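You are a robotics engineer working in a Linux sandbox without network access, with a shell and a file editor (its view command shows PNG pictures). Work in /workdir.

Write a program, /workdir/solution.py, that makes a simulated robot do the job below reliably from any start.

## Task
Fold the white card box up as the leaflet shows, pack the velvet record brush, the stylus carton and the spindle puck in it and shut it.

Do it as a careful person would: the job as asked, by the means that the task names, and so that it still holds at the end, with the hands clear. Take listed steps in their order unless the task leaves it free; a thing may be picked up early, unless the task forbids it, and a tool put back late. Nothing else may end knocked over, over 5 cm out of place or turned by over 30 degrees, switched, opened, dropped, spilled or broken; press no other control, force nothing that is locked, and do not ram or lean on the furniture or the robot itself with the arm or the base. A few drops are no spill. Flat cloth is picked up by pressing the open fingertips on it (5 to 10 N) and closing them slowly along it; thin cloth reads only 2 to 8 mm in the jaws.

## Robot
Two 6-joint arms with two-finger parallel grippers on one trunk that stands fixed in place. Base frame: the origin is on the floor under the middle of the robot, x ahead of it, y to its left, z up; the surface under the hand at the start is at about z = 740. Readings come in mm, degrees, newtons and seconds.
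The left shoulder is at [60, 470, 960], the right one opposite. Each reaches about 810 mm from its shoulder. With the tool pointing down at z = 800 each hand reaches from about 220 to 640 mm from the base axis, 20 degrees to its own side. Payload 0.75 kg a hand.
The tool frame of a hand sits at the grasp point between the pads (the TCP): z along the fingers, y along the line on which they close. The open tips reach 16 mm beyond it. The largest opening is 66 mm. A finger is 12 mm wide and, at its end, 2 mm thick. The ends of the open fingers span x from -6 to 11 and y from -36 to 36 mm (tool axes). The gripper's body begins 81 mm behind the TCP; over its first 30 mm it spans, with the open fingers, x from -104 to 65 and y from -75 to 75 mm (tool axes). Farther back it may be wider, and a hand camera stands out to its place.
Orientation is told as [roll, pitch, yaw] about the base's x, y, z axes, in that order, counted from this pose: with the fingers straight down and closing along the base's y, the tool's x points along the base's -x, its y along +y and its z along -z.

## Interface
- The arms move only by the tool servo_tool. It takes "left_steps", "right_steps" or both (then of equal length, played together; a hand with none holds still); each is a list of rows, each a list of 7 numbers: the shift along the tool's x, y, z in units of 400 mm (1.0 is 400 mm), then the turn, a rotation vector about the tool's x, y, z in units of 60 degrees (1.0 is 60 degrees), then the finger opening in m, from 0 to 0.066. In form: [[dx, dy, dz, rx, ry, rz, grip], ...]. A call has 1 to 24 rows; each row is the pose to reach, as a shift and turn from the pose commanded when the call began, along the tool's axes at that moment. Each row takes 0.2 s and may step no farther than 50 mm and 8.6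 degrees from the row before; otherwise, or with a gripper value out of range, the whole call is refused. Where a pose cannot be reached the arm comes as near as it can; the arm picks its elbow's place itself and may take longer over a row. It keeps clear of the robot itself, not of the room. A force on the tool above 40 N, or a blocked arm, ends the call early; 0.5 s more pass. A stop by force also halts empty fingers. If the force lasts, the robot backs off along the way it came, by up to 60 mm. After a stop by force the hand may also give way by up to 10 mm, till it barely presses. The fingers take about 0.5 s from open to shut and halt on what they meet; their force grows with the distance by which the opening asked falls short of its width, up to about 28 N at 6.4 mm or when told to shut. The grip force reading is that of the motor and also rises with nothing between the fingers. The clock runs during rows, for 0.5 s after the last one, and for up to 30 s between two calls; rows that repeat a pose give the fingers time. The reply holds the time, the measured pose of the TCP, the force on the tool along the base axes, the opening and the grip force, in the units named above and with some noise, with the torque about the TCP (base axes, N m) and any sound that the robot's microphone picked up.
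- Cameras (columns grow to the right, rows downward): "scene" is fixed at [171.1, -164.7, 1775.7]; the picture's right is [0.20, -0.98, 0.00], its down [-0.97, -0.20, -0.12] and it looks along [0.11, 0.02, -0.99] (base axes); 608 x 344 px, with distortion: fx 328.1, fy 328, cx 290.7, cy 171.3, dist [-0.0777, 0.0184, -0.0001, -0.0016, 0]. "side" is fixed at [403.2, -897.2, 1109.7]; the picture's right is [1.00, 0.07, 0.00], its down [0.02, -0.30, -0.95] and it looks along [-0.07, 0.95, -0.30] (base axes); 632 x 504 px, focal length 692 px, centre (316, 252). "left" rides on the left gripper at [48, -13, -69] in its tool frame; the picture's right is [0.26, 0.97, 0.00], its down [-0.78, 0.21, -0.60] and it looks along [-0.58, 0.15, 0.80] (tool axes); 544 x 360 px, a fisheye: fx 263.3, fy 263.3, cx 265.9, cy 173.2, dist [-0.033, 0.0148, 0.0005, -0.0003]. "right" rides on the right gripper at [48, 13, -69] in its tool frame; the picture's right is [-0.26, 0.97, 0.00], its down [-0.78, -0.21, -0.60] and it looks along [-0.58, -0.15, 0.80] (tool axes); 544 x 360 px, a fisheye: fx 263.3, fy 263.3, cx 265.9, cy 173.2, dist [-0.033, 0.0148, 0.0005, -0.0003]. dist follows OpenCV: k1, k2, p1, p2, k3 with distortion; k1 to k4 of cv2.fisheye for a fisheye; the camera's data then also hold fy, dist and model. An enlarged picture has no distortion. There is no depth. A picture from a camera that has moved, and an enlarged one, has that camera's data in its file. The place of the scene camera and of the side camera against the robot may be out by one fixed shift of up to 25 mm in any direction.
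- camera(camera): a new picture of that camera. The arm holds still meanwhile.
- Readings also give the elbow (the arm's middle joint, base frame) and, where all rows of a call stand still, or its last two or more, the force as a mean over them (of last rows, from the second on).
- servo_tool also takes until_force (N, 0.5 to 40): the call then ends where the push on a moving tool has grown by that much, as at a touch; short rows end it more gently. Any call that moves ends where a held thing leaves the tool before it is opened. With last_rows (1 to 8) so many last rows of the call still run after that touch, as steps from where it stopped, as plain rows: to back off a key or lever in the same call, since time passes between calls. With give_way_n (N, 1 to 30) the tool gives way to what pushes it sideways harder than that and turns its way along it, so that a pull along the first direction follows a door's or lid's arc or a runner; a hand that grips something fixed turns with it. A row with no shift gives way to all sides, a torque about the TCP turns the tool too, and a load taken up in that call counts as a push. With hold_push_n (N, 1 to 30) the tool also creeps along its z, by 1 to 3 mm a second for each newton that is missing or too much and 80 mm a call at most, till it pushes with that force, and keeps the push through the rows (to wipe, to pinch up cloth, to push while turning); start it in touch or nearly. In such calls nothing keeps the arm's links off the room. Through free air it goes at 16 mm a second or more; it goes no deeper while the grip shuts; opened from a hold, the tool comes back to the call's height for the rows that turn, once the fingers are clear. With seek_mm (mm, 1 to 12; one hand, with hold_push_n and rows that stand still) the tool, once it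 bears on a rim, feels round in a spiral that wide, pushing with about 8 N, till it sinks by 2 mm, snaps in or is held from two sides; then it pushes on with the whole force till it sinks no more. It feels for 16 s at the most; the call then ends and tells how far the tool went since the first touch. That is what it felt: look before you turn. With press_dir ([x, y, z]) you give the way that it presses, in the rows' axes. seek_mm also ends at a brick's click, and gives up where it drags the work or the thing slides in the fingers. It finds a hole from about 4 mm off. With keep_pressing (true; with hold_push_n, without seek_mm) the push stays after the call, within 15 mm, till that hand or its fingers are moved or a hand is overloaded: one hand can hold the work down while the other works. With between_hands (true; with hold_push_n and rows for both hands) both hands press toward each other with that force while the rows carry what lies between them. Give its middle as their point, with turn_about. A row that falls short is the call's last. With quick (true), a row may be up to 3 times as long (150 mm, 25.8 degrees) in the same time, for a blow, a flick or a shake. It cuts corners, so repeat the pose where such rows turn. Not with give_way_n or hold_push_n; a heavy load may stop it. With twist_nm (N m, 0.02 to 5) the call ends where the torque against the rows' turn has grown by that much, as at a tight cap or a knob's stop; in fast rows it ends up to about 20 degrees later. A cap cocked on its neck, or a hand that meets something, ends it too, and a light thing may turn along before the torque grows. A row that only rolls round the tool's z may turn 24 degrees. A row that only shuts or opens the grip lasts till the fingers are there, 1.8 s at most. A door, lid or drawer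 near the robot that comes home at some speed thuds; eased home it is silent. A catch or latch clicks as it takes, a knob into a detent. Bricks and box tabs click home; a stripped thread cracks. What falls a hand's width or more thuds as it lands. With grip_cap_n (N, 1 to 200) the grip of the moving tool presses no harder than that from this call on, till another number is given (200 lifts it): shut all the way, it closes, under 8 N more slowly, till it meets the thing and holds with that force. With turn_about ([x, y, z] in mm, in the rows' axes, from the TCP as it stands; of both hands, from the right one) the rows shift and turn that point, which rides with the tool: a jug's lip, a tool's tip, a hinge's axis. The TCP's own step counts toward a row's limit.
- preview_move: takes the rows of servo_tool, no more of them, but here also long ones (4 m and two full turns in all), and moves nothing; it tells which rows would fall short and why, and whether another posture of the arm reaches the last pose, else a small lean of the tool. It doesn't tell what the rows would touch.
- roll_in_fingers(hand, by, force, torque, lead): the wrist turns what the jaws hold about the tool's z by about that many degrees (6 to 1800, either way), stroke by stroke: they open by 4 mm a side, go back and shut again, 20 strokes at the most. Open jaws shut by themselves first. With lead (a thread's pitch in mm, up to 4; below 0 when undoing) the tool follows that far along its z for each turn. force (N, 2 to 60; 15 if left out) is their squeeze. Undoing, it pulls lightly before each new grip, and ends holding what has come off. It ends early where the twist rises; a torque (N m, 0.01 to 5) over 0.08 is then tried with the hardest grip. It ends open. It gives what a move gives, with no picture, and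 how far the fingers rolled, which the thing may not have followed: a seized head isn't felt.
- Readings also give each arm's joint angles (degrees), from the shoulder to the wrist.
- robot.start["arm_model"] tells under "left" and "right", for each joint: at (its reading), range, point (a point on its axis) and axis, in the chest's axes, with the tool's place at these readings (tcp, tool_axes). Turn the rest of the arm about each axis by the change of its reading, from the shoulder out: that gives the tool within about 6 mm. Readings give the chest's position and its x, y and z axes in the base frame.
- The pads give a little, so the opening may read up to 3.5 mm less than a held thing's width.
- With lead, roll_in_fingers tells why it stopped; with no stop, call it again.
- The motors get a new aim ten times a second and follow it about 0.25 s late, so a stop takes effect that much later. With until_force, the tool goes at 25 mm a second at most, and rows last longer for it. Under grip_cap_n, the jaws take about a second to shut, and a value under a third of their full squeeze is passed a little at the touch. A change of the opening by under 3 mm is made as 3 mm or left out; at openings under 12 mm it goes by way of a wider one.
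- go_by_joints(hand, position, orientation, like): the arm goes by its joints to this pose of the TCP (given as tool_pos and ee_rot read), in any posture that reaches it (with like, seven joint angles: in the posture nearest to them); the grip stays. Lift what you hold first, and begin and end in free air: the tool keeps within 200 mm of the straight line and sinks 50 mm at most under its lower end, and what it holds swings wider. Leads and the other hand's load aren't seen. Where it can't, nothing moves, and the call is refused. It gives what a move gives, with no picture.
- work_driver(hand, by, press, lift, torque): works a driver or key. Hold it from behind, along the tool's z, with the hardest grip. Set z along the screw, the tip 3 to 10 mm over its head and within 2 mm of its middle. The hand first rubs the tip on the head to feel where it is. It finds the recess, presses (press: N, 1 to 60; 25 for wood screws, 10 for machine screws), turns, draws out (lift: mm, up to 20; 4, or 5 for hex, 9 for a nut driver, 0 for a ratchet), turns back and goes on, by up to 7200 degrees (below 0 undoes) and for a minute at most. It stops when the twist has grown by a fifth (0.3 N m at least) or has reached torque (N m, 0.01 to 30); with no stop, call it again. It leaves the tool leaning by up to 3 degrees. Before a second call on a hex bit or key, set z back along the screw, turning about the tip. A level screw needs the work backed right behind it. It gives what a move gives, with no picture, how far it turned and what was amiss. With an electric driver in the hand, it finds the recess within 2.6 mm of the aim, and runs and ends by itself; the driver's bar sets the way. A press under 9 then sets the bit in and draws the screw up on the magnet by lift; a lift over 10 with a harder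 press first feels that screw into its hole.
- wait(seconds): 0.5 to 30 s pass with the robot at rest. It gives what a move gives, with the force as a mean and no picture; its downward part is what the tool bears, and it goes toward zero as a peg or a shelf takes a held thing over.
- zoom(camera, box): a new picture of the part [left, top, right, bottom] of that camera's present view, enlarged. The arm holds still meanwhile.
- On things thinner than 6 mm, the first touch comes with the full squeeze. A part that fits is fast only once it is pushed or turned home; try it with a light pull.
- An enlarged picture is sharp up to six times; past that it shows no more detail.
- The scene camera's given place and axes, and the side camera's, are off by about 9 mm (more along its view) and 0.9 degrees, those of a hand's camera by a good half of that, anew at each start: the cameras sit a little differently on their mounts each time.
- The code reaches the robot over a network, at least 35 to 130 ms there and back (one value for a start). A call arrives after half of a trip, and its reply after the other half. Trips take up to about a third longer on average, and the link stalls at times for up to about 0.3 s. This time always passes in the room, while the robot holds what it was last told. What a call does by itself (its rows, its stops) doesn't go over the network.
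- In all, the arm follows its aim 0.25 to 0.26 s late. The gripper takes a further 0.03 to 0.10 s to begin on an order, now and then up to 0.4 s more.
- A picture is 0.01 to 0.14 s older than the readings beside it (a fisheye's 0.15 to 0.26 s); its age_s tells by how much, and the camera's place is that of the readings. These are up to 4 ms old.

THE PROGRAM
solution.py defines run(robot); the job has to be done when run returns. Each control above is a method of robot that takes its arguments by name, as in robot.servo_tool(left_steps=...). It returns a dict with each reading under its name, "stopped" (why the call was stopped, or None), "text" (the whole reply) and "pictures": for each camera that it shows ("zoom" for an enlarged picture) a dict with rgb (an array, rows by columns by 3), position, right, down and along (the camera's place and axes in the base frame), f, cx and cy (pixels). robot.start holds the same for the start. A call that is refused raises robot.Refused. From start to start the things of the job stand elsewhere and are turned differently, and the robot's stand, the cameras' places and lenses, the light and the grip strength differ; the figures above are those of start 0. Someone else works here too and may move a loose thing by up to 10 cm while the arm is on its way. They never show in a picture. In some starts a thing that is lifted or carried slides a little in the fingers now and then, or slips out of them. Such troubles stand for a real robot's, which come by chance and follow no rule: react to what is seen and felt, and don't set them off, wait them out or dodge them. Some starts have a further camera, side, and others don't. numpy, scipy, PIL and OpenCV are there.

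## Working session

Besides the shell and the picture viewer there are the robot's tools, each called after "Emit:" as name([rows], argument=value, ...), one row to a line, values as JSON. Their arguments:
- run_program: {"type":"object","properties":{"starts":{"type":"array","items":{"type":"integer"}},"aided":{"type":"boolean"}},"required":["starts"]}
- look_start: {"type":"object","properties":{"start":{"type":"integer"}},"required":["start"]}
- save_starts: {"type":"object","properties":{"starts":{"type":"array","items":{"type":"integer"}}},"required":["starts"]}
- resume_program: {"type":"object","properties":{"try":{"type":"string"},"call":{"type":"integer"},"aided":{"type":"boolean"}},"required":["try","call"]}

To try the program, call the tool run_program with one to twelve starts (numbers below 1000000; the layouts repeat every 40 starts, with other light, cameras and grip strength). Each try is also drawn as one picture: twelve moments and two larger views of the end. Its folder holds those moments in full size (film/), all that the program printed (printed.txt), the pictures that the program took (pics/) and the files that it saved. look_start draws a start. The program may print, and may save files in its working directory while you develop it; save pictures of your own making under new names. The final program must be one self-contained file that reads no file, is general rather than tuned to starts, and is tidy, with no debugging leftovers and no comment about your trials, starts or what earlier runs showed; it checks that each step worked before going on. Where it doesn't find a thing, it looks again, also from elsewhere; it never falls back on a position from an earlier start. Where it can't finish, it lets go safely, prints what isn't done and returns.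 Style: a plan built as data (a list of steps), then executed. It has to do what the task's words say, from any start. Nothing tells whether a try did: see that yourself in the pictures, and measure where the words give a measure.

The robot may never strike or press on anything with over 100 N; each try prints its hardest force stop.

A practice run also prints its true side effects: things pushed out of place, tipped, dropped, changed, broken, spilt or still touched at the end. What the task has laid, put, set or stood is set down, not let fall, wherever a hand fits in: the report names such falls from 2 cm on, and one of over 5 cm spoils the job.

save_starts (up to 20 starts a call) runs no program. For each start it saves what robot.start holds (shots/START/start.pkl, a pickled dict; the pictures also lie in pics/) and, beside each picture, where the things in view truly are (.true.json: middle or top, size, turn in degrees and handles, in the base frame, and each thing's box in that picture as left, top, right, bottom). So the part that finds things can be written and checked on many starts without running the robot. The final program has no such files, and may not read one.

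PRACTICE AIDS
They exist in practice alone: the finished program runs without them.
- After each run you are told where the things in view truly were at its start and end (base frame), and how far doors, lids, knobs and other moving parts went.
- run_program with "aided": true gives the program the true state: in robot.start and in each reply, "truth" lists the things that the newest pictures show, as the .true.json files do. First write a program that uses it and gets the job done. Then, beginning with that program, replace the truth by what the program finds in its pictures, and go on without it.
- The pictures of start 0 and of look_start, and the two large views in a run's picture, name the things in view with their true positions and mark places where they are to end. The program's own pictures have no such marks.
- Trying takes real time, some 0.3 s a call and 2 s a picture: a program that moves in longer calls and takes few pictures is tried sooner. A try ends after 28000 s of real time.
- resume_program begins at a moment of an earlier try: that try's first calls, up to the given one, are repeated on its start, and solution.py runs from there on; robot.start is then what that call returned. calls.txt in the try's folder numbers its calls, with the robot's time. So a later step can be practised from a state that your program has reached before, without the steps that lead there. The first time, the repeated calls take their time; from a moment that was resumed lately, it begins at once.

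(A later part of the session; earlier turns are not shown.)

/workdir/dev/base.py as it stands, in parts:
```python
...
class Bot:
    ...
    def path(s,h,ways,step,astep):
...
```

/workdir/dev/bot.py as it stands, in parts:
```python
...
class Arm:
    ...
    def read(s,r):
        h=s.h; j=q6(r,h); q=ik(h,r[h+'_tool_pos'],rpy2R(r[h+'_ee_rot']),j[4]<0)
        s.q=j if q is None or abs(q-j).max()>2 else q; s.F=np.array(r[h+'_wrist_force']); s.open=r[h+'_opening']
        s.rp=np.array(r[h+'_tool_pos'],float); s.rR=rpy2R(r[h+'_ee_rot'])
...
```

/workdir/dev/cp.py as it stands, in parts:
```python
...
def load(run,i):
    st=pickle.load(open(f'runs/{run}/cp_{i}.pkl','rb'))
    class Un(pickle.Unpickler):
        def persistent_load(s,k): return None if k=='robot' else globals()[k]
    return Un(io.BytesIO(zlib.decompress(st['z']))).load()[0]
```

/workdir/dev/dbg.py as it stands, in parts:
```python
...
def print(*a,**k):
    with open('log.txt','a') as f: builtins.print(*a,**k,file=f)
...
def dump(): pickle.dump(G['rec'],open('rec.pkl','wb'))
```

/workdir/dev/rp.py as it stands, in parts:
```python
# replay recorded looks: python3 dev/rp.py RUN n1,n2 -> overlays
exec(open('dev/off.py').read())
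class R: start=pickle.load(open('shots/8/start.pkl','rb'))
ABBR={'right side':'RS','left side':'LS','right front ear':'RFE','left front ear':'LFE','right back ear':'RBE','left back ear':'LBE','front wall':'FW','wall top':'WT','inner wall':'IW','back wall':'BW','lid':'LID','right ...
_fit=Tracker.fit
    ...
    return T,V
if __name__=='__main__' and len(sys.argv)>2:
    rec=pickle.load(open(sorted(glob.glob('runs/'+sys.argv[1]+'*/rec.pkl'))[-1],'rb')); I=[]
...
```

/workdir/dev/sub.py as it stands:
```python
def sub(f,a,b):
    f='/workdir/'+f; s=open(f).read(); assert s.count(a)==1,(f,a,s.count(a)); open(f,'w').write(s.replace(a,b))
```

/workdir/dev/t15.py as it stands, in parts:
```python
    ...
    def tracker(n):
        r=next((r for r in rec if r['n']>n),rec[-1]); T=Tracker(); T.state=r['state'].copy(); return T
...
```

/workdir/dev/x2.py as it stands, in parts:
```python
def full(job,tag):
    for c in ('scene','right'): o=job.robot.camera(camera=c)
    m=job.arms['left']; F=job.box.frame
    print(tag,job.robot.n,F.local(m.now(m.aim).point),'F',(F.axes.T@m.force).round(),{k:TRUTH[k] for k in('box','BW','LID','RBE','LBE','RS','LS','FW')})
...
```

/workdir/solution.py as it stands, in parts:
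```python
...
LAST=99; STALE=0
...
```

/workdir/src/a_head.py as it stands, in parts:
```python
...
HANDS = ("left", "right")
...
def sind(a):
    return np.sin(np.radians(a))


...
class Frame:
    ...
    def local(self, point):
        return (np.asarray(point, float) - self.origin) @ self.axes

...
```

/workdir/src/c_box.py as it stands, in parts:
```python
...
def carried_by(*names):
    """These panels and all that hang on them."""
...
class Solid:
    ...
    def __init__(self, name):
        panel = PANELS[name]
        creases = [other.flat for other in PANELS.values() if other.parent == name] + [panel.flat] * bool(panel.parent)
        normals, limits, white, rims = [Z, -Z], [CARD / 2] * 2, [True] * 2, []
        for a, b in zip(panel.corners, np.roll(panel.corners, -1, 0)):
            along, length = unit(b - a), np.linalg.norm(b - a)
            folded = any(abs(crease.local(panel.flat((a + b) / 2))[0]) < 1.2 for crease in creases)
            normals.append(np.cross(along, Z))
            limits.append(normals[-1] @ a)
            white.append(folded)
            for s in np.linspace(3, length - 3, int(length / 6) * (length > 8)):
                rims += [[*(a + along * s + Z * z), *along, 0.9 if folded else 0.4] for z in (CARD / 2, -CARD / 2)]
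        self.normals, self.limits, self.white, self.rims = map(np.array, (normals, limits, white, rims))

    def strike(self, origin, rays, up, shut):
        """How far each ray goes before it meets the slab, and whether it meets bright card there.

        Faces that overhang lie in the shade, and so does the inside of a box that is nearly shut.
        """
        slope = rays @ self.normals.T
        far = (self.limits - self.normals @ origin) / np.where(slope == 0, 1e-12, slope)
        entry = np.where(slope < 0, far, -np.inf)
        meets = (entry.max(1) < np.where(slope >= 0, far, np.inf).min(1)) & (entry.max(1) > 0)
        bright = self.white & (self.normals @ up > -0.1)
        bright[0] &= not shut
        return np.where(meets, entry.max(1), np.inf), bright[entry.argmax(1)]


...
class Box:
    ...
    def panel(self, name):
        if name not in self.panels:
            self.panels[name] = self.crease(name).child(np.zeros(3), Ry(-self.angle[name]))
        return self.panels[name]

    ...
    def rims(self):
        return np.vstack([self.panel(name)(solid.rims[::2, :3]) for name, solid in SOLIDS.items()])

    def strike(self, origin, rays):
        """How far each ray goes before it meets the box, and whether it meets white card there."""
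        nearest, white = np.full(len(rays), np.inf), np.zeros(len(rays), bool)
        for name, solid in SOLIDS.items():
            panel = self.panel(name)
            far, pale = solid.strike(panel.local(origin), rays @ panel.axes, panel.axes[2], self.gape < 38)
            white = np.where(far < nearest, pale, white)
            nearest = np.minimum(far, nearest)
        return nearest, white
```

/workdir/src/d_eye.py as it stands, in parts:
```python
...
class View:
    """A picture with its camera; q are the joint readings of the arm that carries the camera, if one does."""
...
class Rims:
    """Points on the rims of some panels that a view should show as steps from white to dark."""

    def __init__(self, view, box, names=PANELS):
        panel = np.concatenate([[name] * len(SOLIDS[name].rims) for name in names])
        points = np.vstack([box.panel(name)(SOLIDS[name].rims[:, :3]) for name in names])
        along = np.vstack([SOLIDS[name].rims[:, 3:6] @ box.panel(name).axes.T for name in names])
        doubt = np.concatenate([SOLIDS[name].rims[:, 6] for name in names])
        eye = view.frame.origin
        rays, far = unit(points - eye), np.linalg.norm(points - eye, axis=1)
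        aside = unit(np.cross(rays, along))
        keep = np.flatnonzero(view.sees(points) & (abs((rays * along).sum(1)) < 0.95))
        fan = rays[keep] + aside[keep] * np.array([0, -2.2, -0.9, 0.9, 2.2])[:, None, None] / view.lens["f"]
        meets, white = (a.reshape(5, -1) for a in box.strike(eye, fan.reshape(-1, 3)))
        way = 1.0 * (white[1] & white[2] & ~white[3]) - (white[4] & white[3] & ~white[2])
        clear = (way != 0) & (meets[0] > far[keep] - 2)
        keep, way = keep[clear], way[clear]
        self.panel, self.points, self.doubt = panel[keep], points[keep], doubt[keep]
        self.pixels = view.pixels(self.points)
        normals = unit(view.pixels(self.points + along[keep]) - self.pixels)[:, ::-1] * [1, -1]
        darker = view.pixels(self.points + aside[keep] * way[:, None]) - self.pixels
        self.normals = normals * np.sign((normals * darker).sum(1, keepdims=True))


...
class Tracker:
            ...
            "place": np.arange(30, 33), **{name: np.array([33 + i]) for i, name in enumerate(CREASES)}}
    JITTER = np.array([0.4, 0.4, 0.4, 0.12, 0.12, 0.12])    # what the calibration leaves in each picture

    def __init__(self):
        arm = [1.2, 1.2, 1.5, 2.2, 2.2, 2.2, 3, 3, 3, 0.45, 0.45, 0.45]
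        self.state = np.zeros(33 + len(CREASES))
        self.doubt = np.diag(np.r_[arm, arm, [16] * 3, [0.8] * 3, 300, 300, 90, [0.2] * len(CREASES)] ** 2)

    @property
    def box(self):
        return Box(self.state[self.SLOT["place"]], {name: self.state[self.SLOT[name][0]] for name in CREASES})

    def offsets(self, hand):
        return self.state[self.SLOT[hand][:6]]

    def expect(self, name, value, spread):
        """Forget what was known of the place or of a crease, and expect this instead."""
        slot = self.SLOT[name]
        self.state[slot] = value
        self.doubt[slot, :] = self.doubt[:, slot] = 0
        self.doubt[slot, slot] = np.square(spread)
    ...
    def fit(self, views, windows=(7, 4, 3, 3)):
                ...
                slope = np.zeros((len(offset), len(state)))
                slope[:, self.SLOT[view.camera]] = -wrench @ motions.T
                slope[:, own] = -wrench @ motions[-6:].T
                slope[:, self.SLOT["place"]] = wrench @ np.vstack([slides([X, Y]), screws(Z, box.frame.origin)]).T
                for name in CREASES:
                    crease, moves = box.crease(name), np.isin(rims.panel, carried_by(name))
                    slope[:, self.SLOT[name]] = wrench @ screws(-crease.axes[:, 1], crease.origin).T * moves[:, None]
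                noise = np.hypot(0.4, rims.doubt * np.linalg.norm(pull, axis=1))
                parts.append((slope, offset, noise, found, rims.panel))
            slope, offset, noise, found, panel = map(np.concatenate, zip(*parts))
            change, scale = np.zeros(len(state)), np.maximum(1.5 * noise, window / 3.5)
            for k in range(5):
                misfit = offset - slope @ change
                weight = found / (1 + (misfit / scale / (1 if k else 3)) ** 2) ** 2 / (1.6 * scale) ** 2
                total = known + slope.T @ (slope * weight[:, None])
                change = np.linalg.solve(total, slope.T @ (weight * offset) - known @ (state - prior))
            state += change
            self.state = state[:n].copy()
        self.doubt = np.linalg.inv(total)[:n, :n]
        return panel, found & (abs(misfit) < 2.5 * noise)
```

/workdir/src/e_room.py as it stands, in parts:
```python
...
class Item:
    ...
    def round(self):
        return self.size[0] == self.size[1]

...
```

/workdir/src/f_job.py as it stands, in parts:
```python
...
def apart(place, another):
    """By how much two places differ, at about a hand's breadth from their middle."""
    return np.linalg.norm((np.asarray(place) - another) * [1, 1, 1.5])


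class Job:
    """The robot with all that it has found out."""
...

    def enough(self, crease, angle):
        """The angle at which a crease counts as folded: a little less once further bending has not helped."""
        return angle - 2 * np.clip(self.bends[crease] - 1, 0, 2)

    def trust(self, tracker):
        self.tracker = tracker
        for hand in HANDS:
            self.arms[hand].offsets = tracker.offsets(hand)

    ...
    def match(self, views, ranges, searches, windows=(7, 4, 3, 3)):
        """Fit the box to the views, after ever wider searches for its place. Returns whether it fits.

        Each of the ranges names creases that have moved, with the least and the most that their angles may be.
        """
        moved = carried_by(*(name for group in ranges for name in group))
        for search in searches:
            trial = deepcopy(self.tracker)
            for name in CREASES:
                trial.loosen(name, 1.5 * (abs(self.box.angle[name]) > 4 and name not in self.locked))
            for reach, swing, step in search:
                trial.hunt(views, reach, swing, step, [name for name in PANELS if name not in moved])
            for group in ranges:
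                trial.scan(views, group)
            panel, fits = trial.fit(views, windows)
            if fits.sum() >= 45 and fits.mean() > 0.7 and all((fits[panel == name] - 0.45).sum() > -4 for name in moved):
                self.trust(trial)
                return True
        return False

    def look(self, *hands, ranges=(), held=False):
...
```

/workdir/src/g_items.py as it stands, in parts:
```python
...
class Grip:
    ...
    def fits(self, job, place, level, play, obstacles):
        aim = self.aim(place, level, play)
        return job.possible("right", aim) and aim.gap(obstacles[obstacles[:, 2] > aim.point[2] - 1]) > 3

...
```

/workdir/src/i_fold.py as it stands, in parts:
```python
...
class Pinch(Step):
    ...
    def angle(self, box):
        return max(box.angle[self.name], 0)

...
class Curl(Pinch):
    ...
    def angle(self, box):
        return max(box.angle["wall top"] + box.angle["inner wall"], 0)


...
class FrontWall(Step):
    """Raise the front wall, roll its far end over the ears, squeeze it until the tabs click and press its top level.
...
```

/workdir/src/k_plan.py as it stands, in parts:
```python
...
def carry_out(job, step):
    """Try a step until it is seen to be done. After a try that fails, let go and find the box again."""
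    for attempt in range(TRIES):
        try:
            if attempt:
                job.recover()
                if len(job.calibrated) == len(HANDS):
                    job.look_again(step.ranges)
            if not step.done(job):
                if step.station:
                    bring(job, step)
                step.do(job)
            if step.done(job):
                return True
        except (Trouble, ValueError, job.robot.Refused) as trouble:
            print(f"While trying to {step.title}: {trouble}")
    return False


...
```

View /workdir/pics/a.png

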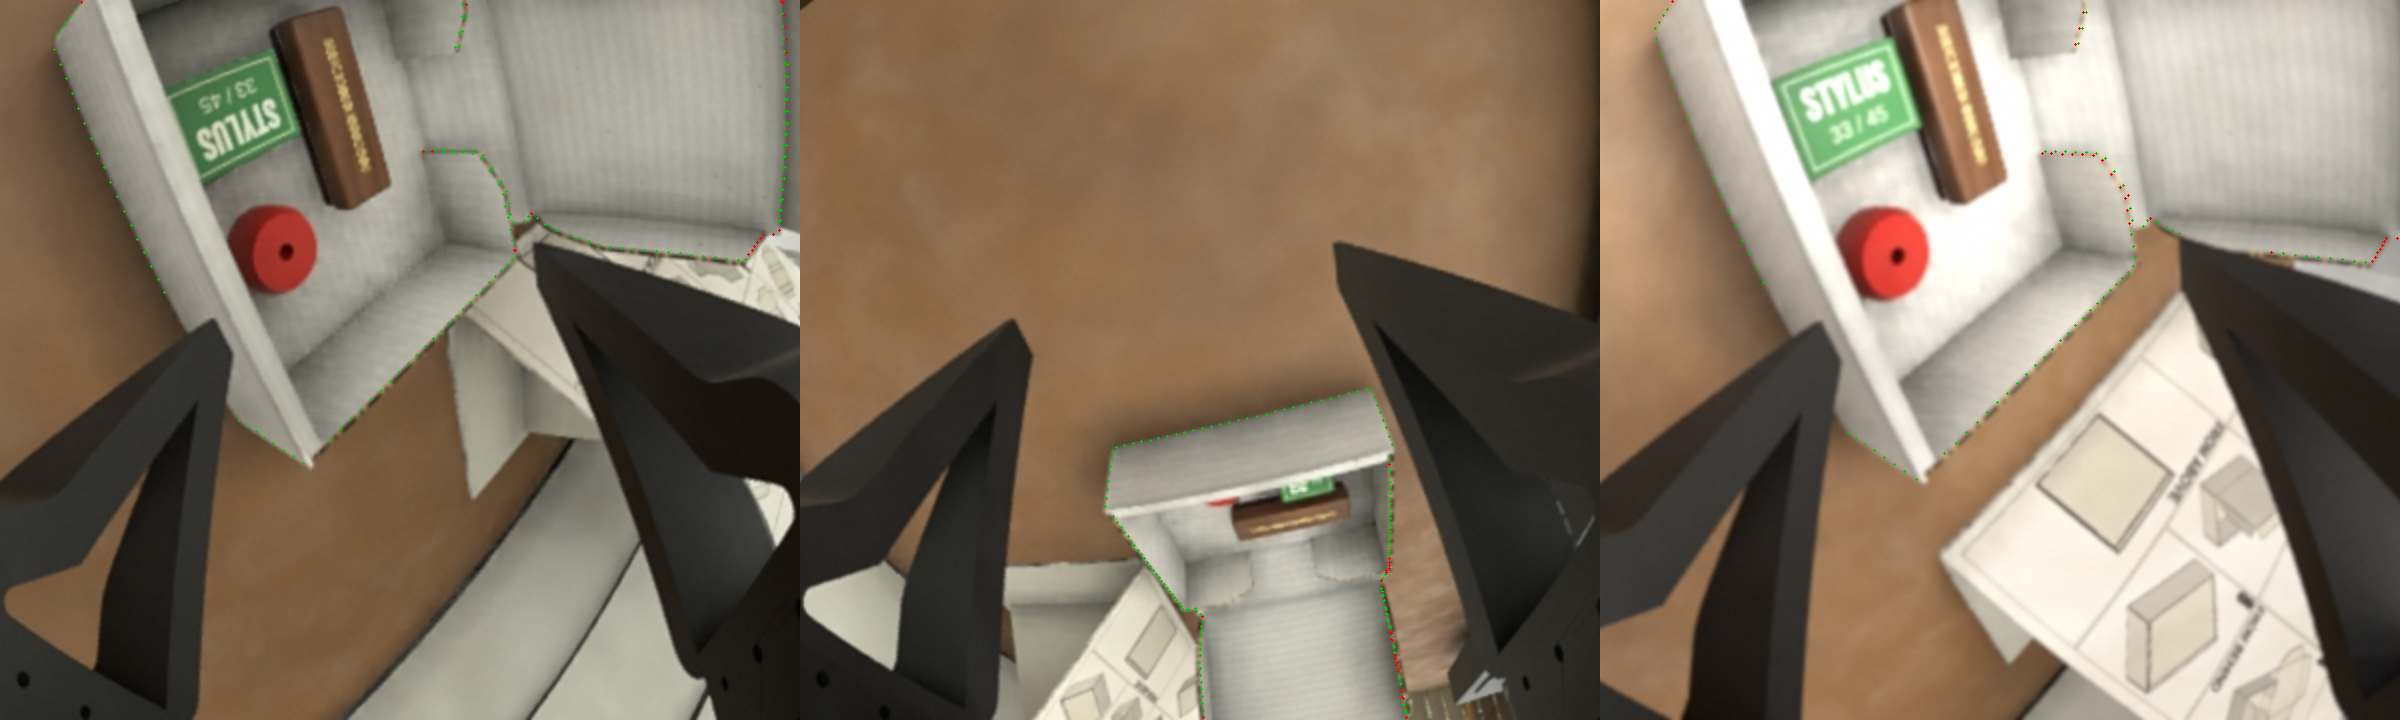

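```bash
cd /workdir && cat > dev/t31.py <<'E'
import glob,re,collections,numpy as np
S=collections.defaultdict(list); F=[]
for d in sorted(glob.glob('runs/*')):
    if int(d[5:8])<85 or not glob.glob(d+'/log.txt'): continue
    step=-1
    for l in open(d+'/log.txt'):
        m=re.match(r'#### (\d+) ',l)
        if m: step=int(m[1])
        m=re.match(r'\* (\d+) (\S+) (\S+) (ok|FAIL) (\d+)/(\d+)',l)
        if m:
            key=(step,re.sub(r':\d+','',m[2]),m[3])
            if m[4]=='ok': S[key].append((int(m[5]),int(m[5])/int(m[6])))
            else: F.append((d[5:],m[1],key,m[5],m[6]))
for k,v in sorted(S.items()):
    v=np.array(v)
    if v[:,0].min()<75 or v[:,1].min()<.79: print(k,len(v),'count min/p10',v[:,0].min(),np.percentile(v[:,0],10).round(),'frac min/p10/med',v[:,1].min().round(2),np.percentile(v[:,1],[10,50]).round(2))
for f in F: print(f)
E
python3 dev/t31.py; ls runs/*/rec.pkl | wc -l
```

```text
(1, 'do', 'l') 330 count min/p10 70.0 117.0 frac min/p10/med 0.77 [0.91 0.98]
(2, 'do', 'r') 330 count min/p10 46.0 101.0 frac min/p10/med 0.72 [0.9  0.97]
(6, 'look<approach', 'r') 55 count min/p10 72.0 86.0 frac min/p10/med 0.79 [0.89 0.96]
(6, 'look<do', 'r') 110 count min/p10 67.0 91.0 frac min/p10/med 0.73 [0.86 0.95]
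(7, 'look<do', 'r') 109 count min/p10 79.0 84.0 frac min/p10/med 0.76 [0.86 0.93]
(11, 'look<approach', 'l+r') 62 count min/p10 277.0 329.0 frac min/p10/med 0.78 [0.89 0.93]
(11, 'look<do', 'r') 59 count min/p10 120.0 194.0 frac min/p10/med 0.77 [0.81 0.87]
(11, 'look<lift', 'r') 56 count min/p10 205.0 224.0 frac min/p10/med 0.78 [0.83 0.88]
(11, 'look<look_again', 'l+r') 6 count min/p10 402.0 403.0 frac min/p10/med 0.75 [0.75 0.83]
(15, 'look<approach', 'r+l') 60 count min/p10 295.0 311.0 frac min/p10/med 0.74 [0.82 0.89]
(15, 'look<do', 'l') 119 count min/p10 176.0 191.0 frac min/p10/med 0.72 [0.84 0.89]
(15, 'look<do', 'l+r') 54 count min/p10 175.0 192.0 frac min/p10/med 0.78 [0.83 0.94]
(15, 'look<look_again', 'l+r') 5 count min/p10 367.0 369.0 frac min/p10/med 0.78 [0.79 0.81]
(16, 'look<do', 'l+r') 70 count min/p10 179.0 192.0 frac min/p10/med 0.79 [0.83 0.91]
(16, 'move_item<do', 'l') 53 count min/p10 46.0 60.0 frac min/p10/med 0.82 [0.92 0.97]
(16, 'take_stock<spot', 's') 3 count min/p10 280.0 286.0 frac min/p10/med 0.79 [0.79 0.83]
(17, 'look<do', 'l+r') 59 count min/p10 172.0 194.0 frac min/p10/med 0.79 [0.83 0.92]
(17, 'move_item<do', 'l') 53 count min/p10 48.0 59.0 frac min/p10/med 0.83 [0.94 0.98]
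(18, 'look<do', 'l+r') 57 count min/p10 171.0 193.0 frac min/p10/med 0.79 [0.84 0.94]
(18, 'move_item<do', 'l') 53 count min/p10 50.0 58.0 frac min/p10/med 0.89 [0.94 0.98]
(19, 'look<approach', 'r+l') 62 count min/p10 145.0 169.0 frac min/p10/med 0.73 [0.76 0.87]
(19, 'look<bring_over', 'l') 62 count min/p10 52.0 61.0 frac min/p10/med 0.87 [0.94 0.98]
(19, 'look<bring_over', 'r') 57 count min/p10 110.0 126.0 frac min/p10/med 0.71 [0.8  0.97]
(19, 'look<do', 'l+r') 149 count min/p10 174.0 198.0 frac min/p10/med 0.71 [0.85 0.94]
(19, 'look<look_again', 'l+r') 9 count min/p10 160.0 166.0 frac min/p10/med 0.7 [0.71 0.81]
(19, 'look<tuck', 'r') 57 count min/p10 101.0 115.0 frac min/p10/med 0.74 [0.85 0.95]
(19, 'look_again', 's') 6 count min/p10 215.0 219.0 frac min/p10/med 0.75 [0.76 0.78]
('085_start10', '291', (8, 'look<do', 'l'), '113', '142')
('085_start10', '560', (15, 'look<do', 'l+r'), '247', '461')
('085_start10', '593', (15, 'look<do', 'l+r'), '239', '405')
('085_start10', '624', (15, 'look<do', 'l+r'), '240', '397')
('085_start10', '641', (15, 'look<do', 'l'), '106', '244')
('085_start10', '672', (15, 'look<do', 'l+r'), '238', '397')
('085_start10', '700', (15, 'look<do', 'l+r'), '236', '403')
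('085_start14', '614', (16, 'move_item<do', 'l'), '10', '134')
('085_start15', '314', (8, 'look<do', 'l'), '105', '128')
('085_start16', '696', (19, 'look<bring_over', 'r'), '100', '176')
('085_start16', '700', (19, 'look<look_again', 'l+r'), '96', '423')
('085_start16', '723', (19, 'look<bring_over', 'r'), '93', '175')
('085_start16', '727', (19, 'look<look_again', 'l+r'), '102', '367')
('085_start16', '750', (19, 'look<bring_over', 'r'), '90', '172')
('085_start16', '771', (19, 'look<do', 'l+r'), '136', '196')
('085_start16', '773', (19, 'look<look_again', 'l+r'), '90', '377')
('085_start16', '798', (19, 'look<bring_over', 'r'), '88', '171')
('085_start16', '831', (19, 'look<bring_over', 'r'), '19', '122')
('086_start19', '618', (17, 'move_item<do', 'l'), '20', '39')
('086_start44', '622', (18, 'move_item<do', 'l'), '13', '67')
('086_start52', '388', (11, 'look<lift', 'r'), '119', '281')
('086_start52', '401', (11, 'look<do', 'r'), '126', '214')
('086_start52', '412', (11, 'look<do', 'r'), '136', '223')
('086_start52', '423', (11, 'look<do', 'r'), '133', '221')
('089_start95', '233', (4, 'look<do', 'l+r'), '313', '348')
('089_start95', '702', (19, 'look<approach', 'r+l'), '127', '187')
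('089_start95', '725', (19, 'look<approach', 'r+l'), '130', '195')
('089_start95', '730', (19, 'look<look_again', 'l+r'), '158', '230')
('089_start95', '747', (19, 'look<look_again', 'l+r'), '154', '225')
('089_start95', '749', (19, 'look<look_again', 'l+r'), '156', '225')
('089_start95', '766', (19, 'look<look_again', 'l+r'), '153', '227')
('089_start95', '772', (19, 'look<do', 'l+r'), '161', '235')
('089_start95', '774', (19, 'look<look_again', 'l+r'), '158', '236')
('089_start95', '791', (19, 'look<look_again', 'l+r'), '154', '227')
('090_start95', '207', (4, 'look<do', 'l+r'), '304', '342')
('093_start127', '707', (19, 'look<do', 'l+r'), '258', '491')
('094_start139', '25', (1, 'do', 'l'), '74', '126')
('097_start169', '677', (19, 'look<do', 'l+r'), '122', '394')
43
```

```bash
cd /workdir && nproc && free -g | head -2 && ls runs/*/rec.pkl | cut -d/ -f2 | tr '\n' ' ' && cat > dev/t32.py <<'E'
# replay late looks of all recorded runs: python3 dev/t32.py TAG FROMSTEP
import sys,os; os.environ['OMP_NUM_THREADS']=os.environ['OPENBLAS_NUM_THREADS']='1'
tag,frm=sys.argv[1],int(sys.argv[2]); to=int(sys.argv[3]) if len(sys.argv)>3 else 99; sys.argv=sys.argv[:1]
exec(open('dev/rp.py').read())
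cv2.setNumThreads(1)
from multiprocessing import Pool
def looks(d):
    step=-1; o={}
    for l in open(d+'/log.txt'):
        m=re.match(r'#### (\d+) ',l)
        if m: step=int(m[1])
        m=re.match(r'\* (\d+) (\S+) (\S+) (ok|FAIL)',l)
        if m: o[int(m[1])]=(step,re.sub(r':\d+','',m[2]),m[3])
    return o
def one(d):
    L=looks(d); out=[]; seen=set()
    for r in pickle.load(open(d+'/rec.pkl','rb')):
        key=L.get(r['n'])
        if not key or not frm<=key[0]<=to or key[2]=='s' or (key[0] in(17,18) and key[1]=='look<do'): continue
        job=Job(R); job.tracker.state=r['state'].copy(); job.tracker.doubt=r['doubt'].copy()
        if key[0]>11: job.locked.update(FrontWall.HOME)
        ok=job.match([View(*v) for v in r['views']],*r['args']); T,p,f=LAST; b=job.box if ok else T.box; t=r['truth']
        out.append((d[5:],r['n'],key,ok,f.sum(),len(f),np.r_[b.place-np.array(t['box'])[[0,1,3]],[b.angle[n]-t.get(ABBR[n],0) for n in('back wall','lid','flap')]]))
    return out
if __name__=='__main__':
    with Pool(os.cpu_count()) as P: res=sum(P.map(one,[f[:-8] for f in sorted(glob.glob('runs/*/rec.pkl'))],1),[])
    pickle.dump(res,open(f'/tmp/res_{tag}.pkl','wb'))
    for key in sorted({r[2] for r in res}):
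        v=[r for r in res if r[2]==key and r[3]]
        if v:
            c=np.array([r[4] for r in v]); fr=c/[r[5] for r in v]; e=np.array([r[6] for r in v])
            print(key,len(v),'n',c.min(),int(np.median(c)),'frac',np.percentile(fr,[0,10,50]),'rms',np.sqrt((e**2).mean(0)).round(1))
    for r in res:
        if not r[3]: print('FAIL',*r)
E
time python3 dev/t32.py base 15
```

```text
2
               total        used        free      shared  buff/cache   available
Mem:               3           0           3           0           0           3
055_start1 055_start11 055_start5 055_start9 056_start1 056_start8 057_start1 057_start8 060_start8 061_start8 062_start3 063_start0 063_start5 064_start7 068_start7 071_start0 079_start9 080_start9 081_start9 082_start9 084_start13 086_start49 090_start95 091_start49 095_start137 096_start131 097_start160 097_start162 097_start164 097_start166 097_start168 097_start169 097_start172 097_start173 097_start176 097_start178 098_start169 099_start166 100_start127 101_start162 103_start20 103_start25 103_start29 (15, 'look<approach', 'r+l') 17 n 343 362 frac [0.86 0.87 0.91] rms [3.6 2.5 0.6 0.1 0.1 0.7]
(15, 'look<do', 'l') 34 n 191 217 frac [0.82 0.85 0.89] rms [3.6 2.7 0.6 1.8 2.  0.7]
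(15, 'look<do', 'l+r') 17 n 191 211 frac [0.79 0.84 0.96] rms [3.6 2.6 0.6 6.5 8.2 1.2]
(15, 'look<look_again', 'l+r') 11 n 233 251 frac [0.81 0.81 0.85] rms [7.3 3.1 0.6 3.6 4.8 0.4]
(16, 'look<do', 'l+r') 18 n 188 208 frac [0.83 0.86 0.96] rms [3.1 2.5 0.6 2.9 3.9 1.4]
(16, 'look<look_again', 'l+r') 1 n 269 269 frac [0.88 0.88 0.88] rms [2.4 0.9 0.4 0.6 0.5 0.6]
(16, 'move_item<do', 'l') 17 n 53 67 frac [0.82 0.89 0.97] rms [2.9 2.4 0.5 2.8 4.  1.6]
(17, 'look<look_again', 'l+r') 1 n 227 227 frac [0.92 0.92 0.92] rms [2.8 2.4 1.2 1.5 1.5 0.4]
(17, 'move_item<do', 'l') 17 n 53 65 frac [0.71 0.87 0.97] rms [3.  2.4 0.5 2.8 3.8 1.5]
(18, 'move_item<do', 'l') 17 n 56 68 frac [0.73 0.92 0.97] rms [2.8 2.7 0.5 2.7 3.8 1.6]
(19, 'look<approach', 'r+l') 22 n 161 190 frac [0.73 0.79 0.9 ] rms [3.7 3.1 0.5 4.1 3.5 1.4]
(19, 'look<bring_over', 'l') 22 n 57 72 frac [0.82 0.88 0.97] rms [3.5 3.  0.5 2.5 3.4 1.2]
(19, 'look<bring_over', 'r') 22 n 125 138 frac [0.73 0.85 0.97] rms [3.5 2.9 0.5 0.7 0.8 0.9]
(19, 'look<do', 'l+r') 51 n 185 414 frac [0.78 0.87 0.94] rms [ 3.7  3.1  0.6  3.1  3.4 23.9]
(19, 'look<look_again', 'l+r') 1 n 306 306 frac [0.88 0.88 0.88] rms [ 4.6  0.1  0.4 15.   1.4  0.7]
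(19, 'look<tuck', 'r') 22 n 103 138 frac [0.83 0.86 0.95] rms [3.7 2.9 0.5 0.5 0.7 1.5]
FAIL 061_start8 676 (19, 'look<do', 'l+r') False 57 353 [-12.52  78.03  13.35 -59.83   1.05 -26.82]
FAIL 097_start169 677 (19, 'look<do', 'l+r') False 122 394 [-4.03  0.25 -0.47 26.83 24.7   0.56]
real	6m54.888s
user	13m25.732s
sys	0m2.165s
```

```bash
cd /workdir && python3 - <<'E'
import sys; sys.path.insert(0,'dev')
from sub import sub
sub('src/c_box.py','''        self.normals, self.limits, self.white, self.rims = map(np.array, (normals, limits, white, rims))
''','''        self.normals, self.limits, self.white, self.rims = map(np.array, (normals, limits, white, rims))
        self.lit_overhang = 30 if name == "lid" else 6      # high above the table, the lid gets more light
''')
sub('src/c_box.py','(self.normals @ up > -0.1)','(self.normals @ up > -sind(self.lit_overhang))')
E
(time python3 dev/t32.py lid30 15) 2>&1
```

```text
(15, 'look<approach', 'r+l') 17 n 343 362 frac [0.86 0.87 0.91] rms [3.6 2.5 0.6 0.1 0.1 0.7]
(15, 'look<do', 'l') 34 n 191 217 frac [0.82 0.85 0.89] rms [3.6 2.7 0.6 1.8 2.  0.7]
(15, 'look<do', 'l+r') 17 n 209 281 frac [0.79 0.8  0.92] rms [3.5 2.7 0.6 6.4 7.8 0.6]
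(15, 'look<look_again', 'l+r') 10 n 244 255 frac [0.74 0.84 0.86] rms [7.6 3.5 0.5 5.6 7.4 0.5]
(16, 'look<do', 'l+r') 18 n 204 284 frac [0.74 0.77 0.89] rms [3.1 2.7 0.6 2.8 3.6 0.9]
(16, 'look<look_again', 'l+r') 1 n 271 271 frac [0.77 0.77 0.77] rms [2.4 0.7 0.4 0.5 0.4 1. ]
(16, 'move_item<do', 'l') 14 n 74 148 frac [0.78 0.8  0.92] rms [3.3 3.5 0.5 3.  4.1 1.6]
(17, 'look<look_again', 'l+r') 1 n 281 281 frac [0.86 0.86 0.86] rms [2.9 2.3 1.1 1.6 1.6 0.5]
(17, 'move_item<do', 'l') 14 n 82 150 frac [0.71 0.77 0.91] rms [3.2 3.2 0.5 3.  4.1 1.6]
(18, 'move_item<do', 'l') 14 n 110 148 frac [0.73 0.76 0.93] rms [3.3 3.3 0.5 2.9 4.2 1.7]
(19, 'look<approach', 'r+l') 19 n 230 271 frac [0.76 0.78 0.89] rms [3.9 3.3 0.5 4.3 3.6 1.4]
(19, 'look<bring_over', 'l') 19 n 120 160 frac [0.7  0.8  0.96] rms [3.8 3.4 0.5 2.7 3.6 1.3]
(19, 'look<bring_over', 'r') 22 n 125 138 frac [0.73 0.85 0.97] rms [3.5 2.9 0.5 0.7 0.8 0.9]
(19, 'look<do', 'l+r') 51 n 202 414 frac [0.75 0.85 0.95] rms [ 3.7  3.1  0.6  3.1  3.4 23.9]
(19, 'look<look_again', 'l+r') 1 n 306 306 frac [0.88 0.88 0.88] rms [ 4.6  0.1  0.4 15.   1.4  0.7]
(19, 'look<tuck', 'r') 22 n 103 138 frac [0.83 0.86 0.95] rms [3.7 2.9 0.5 0.5 0.7 1.5]
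FAIL 061_start8 583 (15, 'look<look_again', 'l+r') False 204 408 [ 3.3   0.07  0.37 11.21 19.06  0.03]
FAIL 061_start8 676 (19, 'look<do', 'l+r') False 55 303 [-10.82  77.39  11.87 -60.36 -25.37 -27.39]
FAIL 091_start49 753 (16, 'move_item<do', 'l') False 87 133 [-2.35  1.04  0.43 -0.57  0.56  0.59]
FAIL 091_start49 772 (17, 'move_item<do', 'l') False 85 131 [-2.4   0.7   0.35 -0.62  0.58  0.4 ]
FAIL 091_start49 790 (18, 'move_item<do', 'l') False 86 132 [-2.31  0.91  0.37 -0.62  0.7   0.61]
FAIL 091_start49 803 (19, 'look<approach', 'r+l') False 173 283 [-2.28  1.08  0.31 -0.77  0.87  0.53]
FAIL 091_start49 806 (19, 'look<bring_over', 'l') False 91 137 [-2.25 -0.05  0.71 -0.91  0.76  0.13]
FAIL 097_start168 624 (16, 'move_item<do', 'l') False 63 119 [ 1.89 -0.05  0.07 -0.88  1.11 -0.21]
FAIL 097_start168 643 (17, 'move_item<do', 'l') False 64 122 [ 2.47 -0.67  0.21 -1.08  1.24 -0.02]
FAIL 097_start168 663 (18, 'move_item<do', 'l') False 66 123 [ 2.75  0.22  0.21 -0.21  0.46  0.29]
FAIL 097_start168 676 (19, 'look<approach', 'r+l') False 168 258 [ 2.38  0.39  0.07 -0.92  1.09 -0.29]
FAIL 097_start168 679 (19, 'look<bring_over', 'l') False 64 123 [ 2.78 -0.72  0.21 -1.15  1.45 -0.61]
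FAIL 097_start169 677 (19, 'look<do', 'l+r') False 117 361 [-4.01  0.28 -0.46 25.79 25.92  0.6 ]
FAIL 097_start173 591 (16, 'move_item<do', 'l') False 81 134 [-2.95 -2.53 -1.12 -1.07  1.33 -0.69]
FAIL 097_start173 608 (17, 'move_item<do', 'l') False 77 135 [-2.01 -2.93 -0.78 -0.85  0.99 -0.38]
FAIL 097_start173 625 (18, 'move_item<do', 'l') False 82 138 [-2.29 -2.54 -0.84 -0.66  0.97 -0.25]
FAIL 097_start173 642 (19, 'look<bring_over', 'l') False 77 137 [-1.61 -2.88 -0.66 -1.2   1.25 -0.63]
FAIL 103_start20 653 (19, 'look<approach', 'r+l') False 221 325 [ 1.75  2.1   0.9  -0.91  1.06  0.08]

real	7m12.341s
user	13m52.413s
sys	0m2.495s
```

```bash
cd /workdir && cp bak/src_102/c_box.py src/c_box.py && python3 - <<'E'
import sys; sys.path.insert(0,'dev')
from sub import sub
f='src/c_box.py'
sub(f,'''        self.normals, self.limits, self.white, self.rims = map(np.array, (normals, limits, white, rims))
''','''        self.normals, self.limits, self.white, self.rims = map(np.array, (normals, limits, white, rims))
        self.shade = 0.5 * (name == "lid")
''')
sub(f,'''        """How far each ray goes before it meets the slab, and whether it meets bright card there.

        Faces that overhang lie in the shade, and so does the inside of a box that is nearly shut.
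''','''        """How far each ray goes before it meets the slab, and how light the card is there, from 0 to 1.

        The inside of a box that is nearly shut is dark, and so are faces that overhang; the tall lid is then half lit.
''')
sub(f,'''        bright = self.white & (self.normals @ up > -0.1)
        bright[0] &= not shut
        return np.where(meets, entry.max(1), np.inf), bright[entry.argmax(1)]
''','''        light = self.white * np.where(self.normals @ up > -0.1, 1, self.shade)
        light[0] *= not shut
        return np.where(meets, entry.max(1), np.inf), light[entry.argmax(1)]
''')
sub(f,'''        """How far each ray goes before it meets the box, and whether it meets white card there."""
        nearest, white = np.full(len(rays), np.inf), np.zeros(len(rays), bool)
''','''        """How far each ray goes before it meets the box, and how light the card is there."""
        nearest, light = np.full(len(rays), np.inf), np.zeros(len(rays))
''')
sub(f,'''            far, pale = solid.strike(panel.local(origin), rays @ panel.axes, panel.axes[2], self.gape < 38)
            white = np.where(far < nearest, pale, white)
            nearest = np.minimum(far, nearest)
        return nearest, white
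''','''            far, there = solid.strike(panel.local(origin), rays @ panel.axes, panel.axes[2], self.gape < 38)
            light = np.where(far < nearest, there, light)
            nearest = np.minimum(far, nearest)
        return nearest, light
''')
f='src/d_eye.py'
sub(f,'''"""Points on the rims of some panels that a view should show as steps from white to dark."""''',
 '''"""Points on the rims of some panels that a view should show as steps from light to dark; faint ones it may not."""''')
sub(f,'''        meets, white = (a.reshape(5, -1) for a in box.strike(eye, fan.reshape(-1, 3)))
        way = 1.0 * (white[1] & white[2] & ~white[3]) - (white[4] & white[3] & ~white[2])
''','''        meets, light = (a.reshape(5, -1) for a in box.strike(eye, fan.reshape(-1, 3)))
        way = np.maximum(light[1:3].min(0) - light[3], 0) - np.maximum(light[3:].min(0) - light[2], 0)
''')
sub(f,'''        self.panel, self.points, self.doubt = panel[keep], points[keep], doubt[keep]
''','''        self.panel, self.points, self.doubt, self.faint = panel[keep], points[keep], doubt[keep], abs(way) < 1
''')
sub(f,'''parts.append((slope, offset, noise, found, rims.panel))''','''parts.append((slope, offset, noise, found, rims.panel, rims.faint))''')
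sub(f,'''slope, offset, noise, found, panel = map(''','''slope, offset, noise, found, panel, faint = map(''')
sub(f,'''        return panel, found & (abs(misfit) < 2.5 * noise)
''','''        fits = found & (abs(misfit) < 2.5 * noise)
        return panel[fits | ~faint], fits[fits | ~faint]
''')
f='src/f_job.py'
sub(f,'''    def enough(self, crease, angle):''','''    @property
    def ready(self):
        return self.calibrated == set(HANDS)

    def enough(self, crease, angle):''')
sub(f,'''angles may be.
        """
        moved = carried_by(*(name for group in ranges for name in group))
''','''angles may be.
        Rims do not show against a pale background, so a poorer fit will do where the box has stayed in place.
        """
        moved = carried_by(*(name for group in ranges for name in group))
        best, most = None, 45
''')
sub(f,'''            if fits.sum() >= 45 and fits.mean() > 0.7 and all((fits[panel == name] - 0.45).sum() > -4 for name in moved):
                self.trust(trial)
                return True
        return False
''','''            share = 0.55 if self.ready and apart(trial.box.place, self.box.place) < 7 else 0.7
            if fits.sum() >= most and fits.mean() > share and all((fits[panel == name] - 0.45).sum() > -4 for name in moved):
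                best, most = trial, fits.sum()
                if fits.mean() > 0.7:
                    break
        if best:
            self.trust(best)
        return best is not None
''')
sub('src/k_plan.py','if len(job.calibrated) == len(HANDS):','if job.ready:')
sub('dev/t32.py',"if key[0]>11: job","job.calibrated=set(HANDS) if key[0]>2 else set()\n        if key[0]>11: job")
sub('dev/t30.py',"job.locked.update(FrontWall.HOME)","job.locked.update(FrontWall.HOME); job.calibrated=set(HANDS)")
E
python3 dev/t30.py; (time python3 dev/t32.py tri 15) 2>&1
```

```text
29 843_left 844_right True 333 361 [413.66  -2.28   2.75] [44, 36, 57] {'left side': '18/25', 'left wing': '49/66'}
29 848_right 849_left True 344 361 [414.48  -1.84   2.84] [44, 36, 56] {'lid': '99/104', 'right wing': '46/50'}
29 852_left True 177 179 [413.66  -2.1    2.68] [44, 36, 56] {}
29 857_left 858_right True 317 335 [413.75  -2.1    2.74] [44, 35, 56] {'left wing': '51/67'}
29 860_right 861_left True 340 356 [414.45  -1.89   2.85] [44, 36, 56] {'lid': '97/101', 'right wing': '44/50'}
29 865_left True 192 192 [413.79  -2.08   2.7 ] [44, 36, 56] {}
29 870_left 871_right True 336 361 [413.71  -2.29   2.7 ] [44, 36, 56] {'left side': '20/25', 'left wing': '50/65'}
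29 877_left True 188 188 [413.64  -2.1    2.66] [44, 35, 56] {}
29 882_left 883_right True 335 356 [413.73  -2.33   2.75] [44, 35, 56] {'left side': '18/25', 'left wing': '56/66'}
29 891_left True 190 190 [413.9   -1.02   2.7 ] [44, 35, 57] {}
20 686_left 687_right True 285 307 [405.11   2.32   1.1 ] [42, 36, 55] {'left side': '8/25'}
20 689_right 690_left True 229 292 [405.25   1.84   1.04] [42, 36, 56] {'right back ear': '14/27', 'lid': '68/89', 'right wing': '33/40', 'flap': '36/54'}
20 693_left 694_right True 285 308 [405.15   2.17   1.09] [42, 36, 56] {'left side': '9/25'}
20 695_left 696_right True 271 292 [405.1    2.26   1.07] [42, 36, 56] {'left side': '12/25'}
20 699_right 700_left True 241 304 [405.34   1.91   1.06] [42, 36, 56] {'right back ear': '15/27', 'lid': '74/95', 'right wing': '31/39', 'flap': '38/56'}
20 703_left 704_right True 291 310 [405.17   2.25   1.09] [42, 36, 56] {'left side': '12/25'}
20 705_left 707_right True 269 289 [405.19   2.19   1.08] [42, 36, 56] {'left side': '10/25'}
20 710_right 711_left True 252 309 [405.33   1.98   1.04] [42, 36, 55] {'right back ear': '16/27', 'lid': '77/97', 'right wing': '33/40', 'flap': '39/55'}
20 714_left True 147 147 [404.81   1.84   0.95] [42, 36, 55] {}
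(15, 'look<approach', 'r+l') 17 n 343 362 frac [0.86 0.87 0.91] rms [3.6 2.5 0.6 0.1 0.1 0.7]
(15, 'look<do', 'l') 34 n 191 217 frac [0.82 0.85 0.89] rms [3.6 2.7 0.6 1.8 2.  0.7]
(15, 'look<do', 'l+r') 17 n 238 325 frac [0.81 0.87 0.98] rms [3.5 2.7 0.6 7.1 8.3 0.7]
(15, 'look<look_again', 'l+r') 11 n 276 283 frac [0.82 0.87 0.88] rms [7.2 3.4 0.5 1.7 2.2 0.4]
(16, 'look<do', 'l+r') 18 n 232 318 frac [0.86 0.89 0.98] rms [3.1 2.7 0.6 2.8 3.7 1. ]
(16, 'look<look_again', 'l+r') 1 n 322 322 frac [0.9 0.9 0.9] rms [2.5 0.7 0.4 0.6 0.4 0.6]
(16, 'move_item<do', 'l') 17 n 92 176 frac [0.82 0.99 1.  ] rms [3.1 3.3 0.5 2.7 3.8 1.4]
(17, 'look<look_again', 'l+r') 1 n 331 331 frac [0.95 0.95 0.95] rms [2.9 2.3 1.1 1.6 1.6 0.5]
(17, 'move_item<do', 'l') 17 n 92 179 frac [0.71 0.98 1.  ] rms [3.  3.  0.5 2.8 3.8 1.4]
(18, 'move_item<do', 'l') 17 n 96 179 frac [0.73 0.99 0.99] rms [3.1 3.  0.5 2.7 3.8 1.6]
(19, 'look<approach', 'r+l') 22 n 197 296 frac [0.78 0.83 0.94] rms [3.7 3.1 0.5 4.  3.4 1.3]
(19, 'look<bring_over', 'l') 22 n 93 180 frac [0.82 0.98 1.  ] rms [3.6 3.2 0.5 2.5 3.4 1.2]
(19, 'look<bring_over', 'r') 22 n 125 138 frac [0.73 0.85 0.97] rms [3.5 2.9 0.5 0.7 0.8 0.9]
(19, 'look<do', 'l+r') 51 n 232 414 frac [0.78 0.89 0.96] rms [ 3.7  3.1  0.6  3.1  3.4 23.9]
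(19, 'look<look_again', 'l+r') 1 n 306 306 frac [0.88 0.88 0.88] rms [ 4.6  0.1  0.4 15.   1.4  0.7]
(19, 'look<tuck', 'r') 22 n 103 138 frac [0.83 0.86 0.95] rms [3.7 2.9 0.5 0.5 0.7 1.5]
FAIL 061_start8 676 (19, 'look<do', 'l+r') False 37 288 [-11.9   77.28  13.12  -0.5  -91.42 -27.64]
FAIL 097_start169 677 (19, 'look<do', 'l+r') False 122 374 [-4.03  0.25 -0.47 26.83 24.7   0.56]

real	6m54.029s
user	13m20.451s
sys	0m2.585s
```

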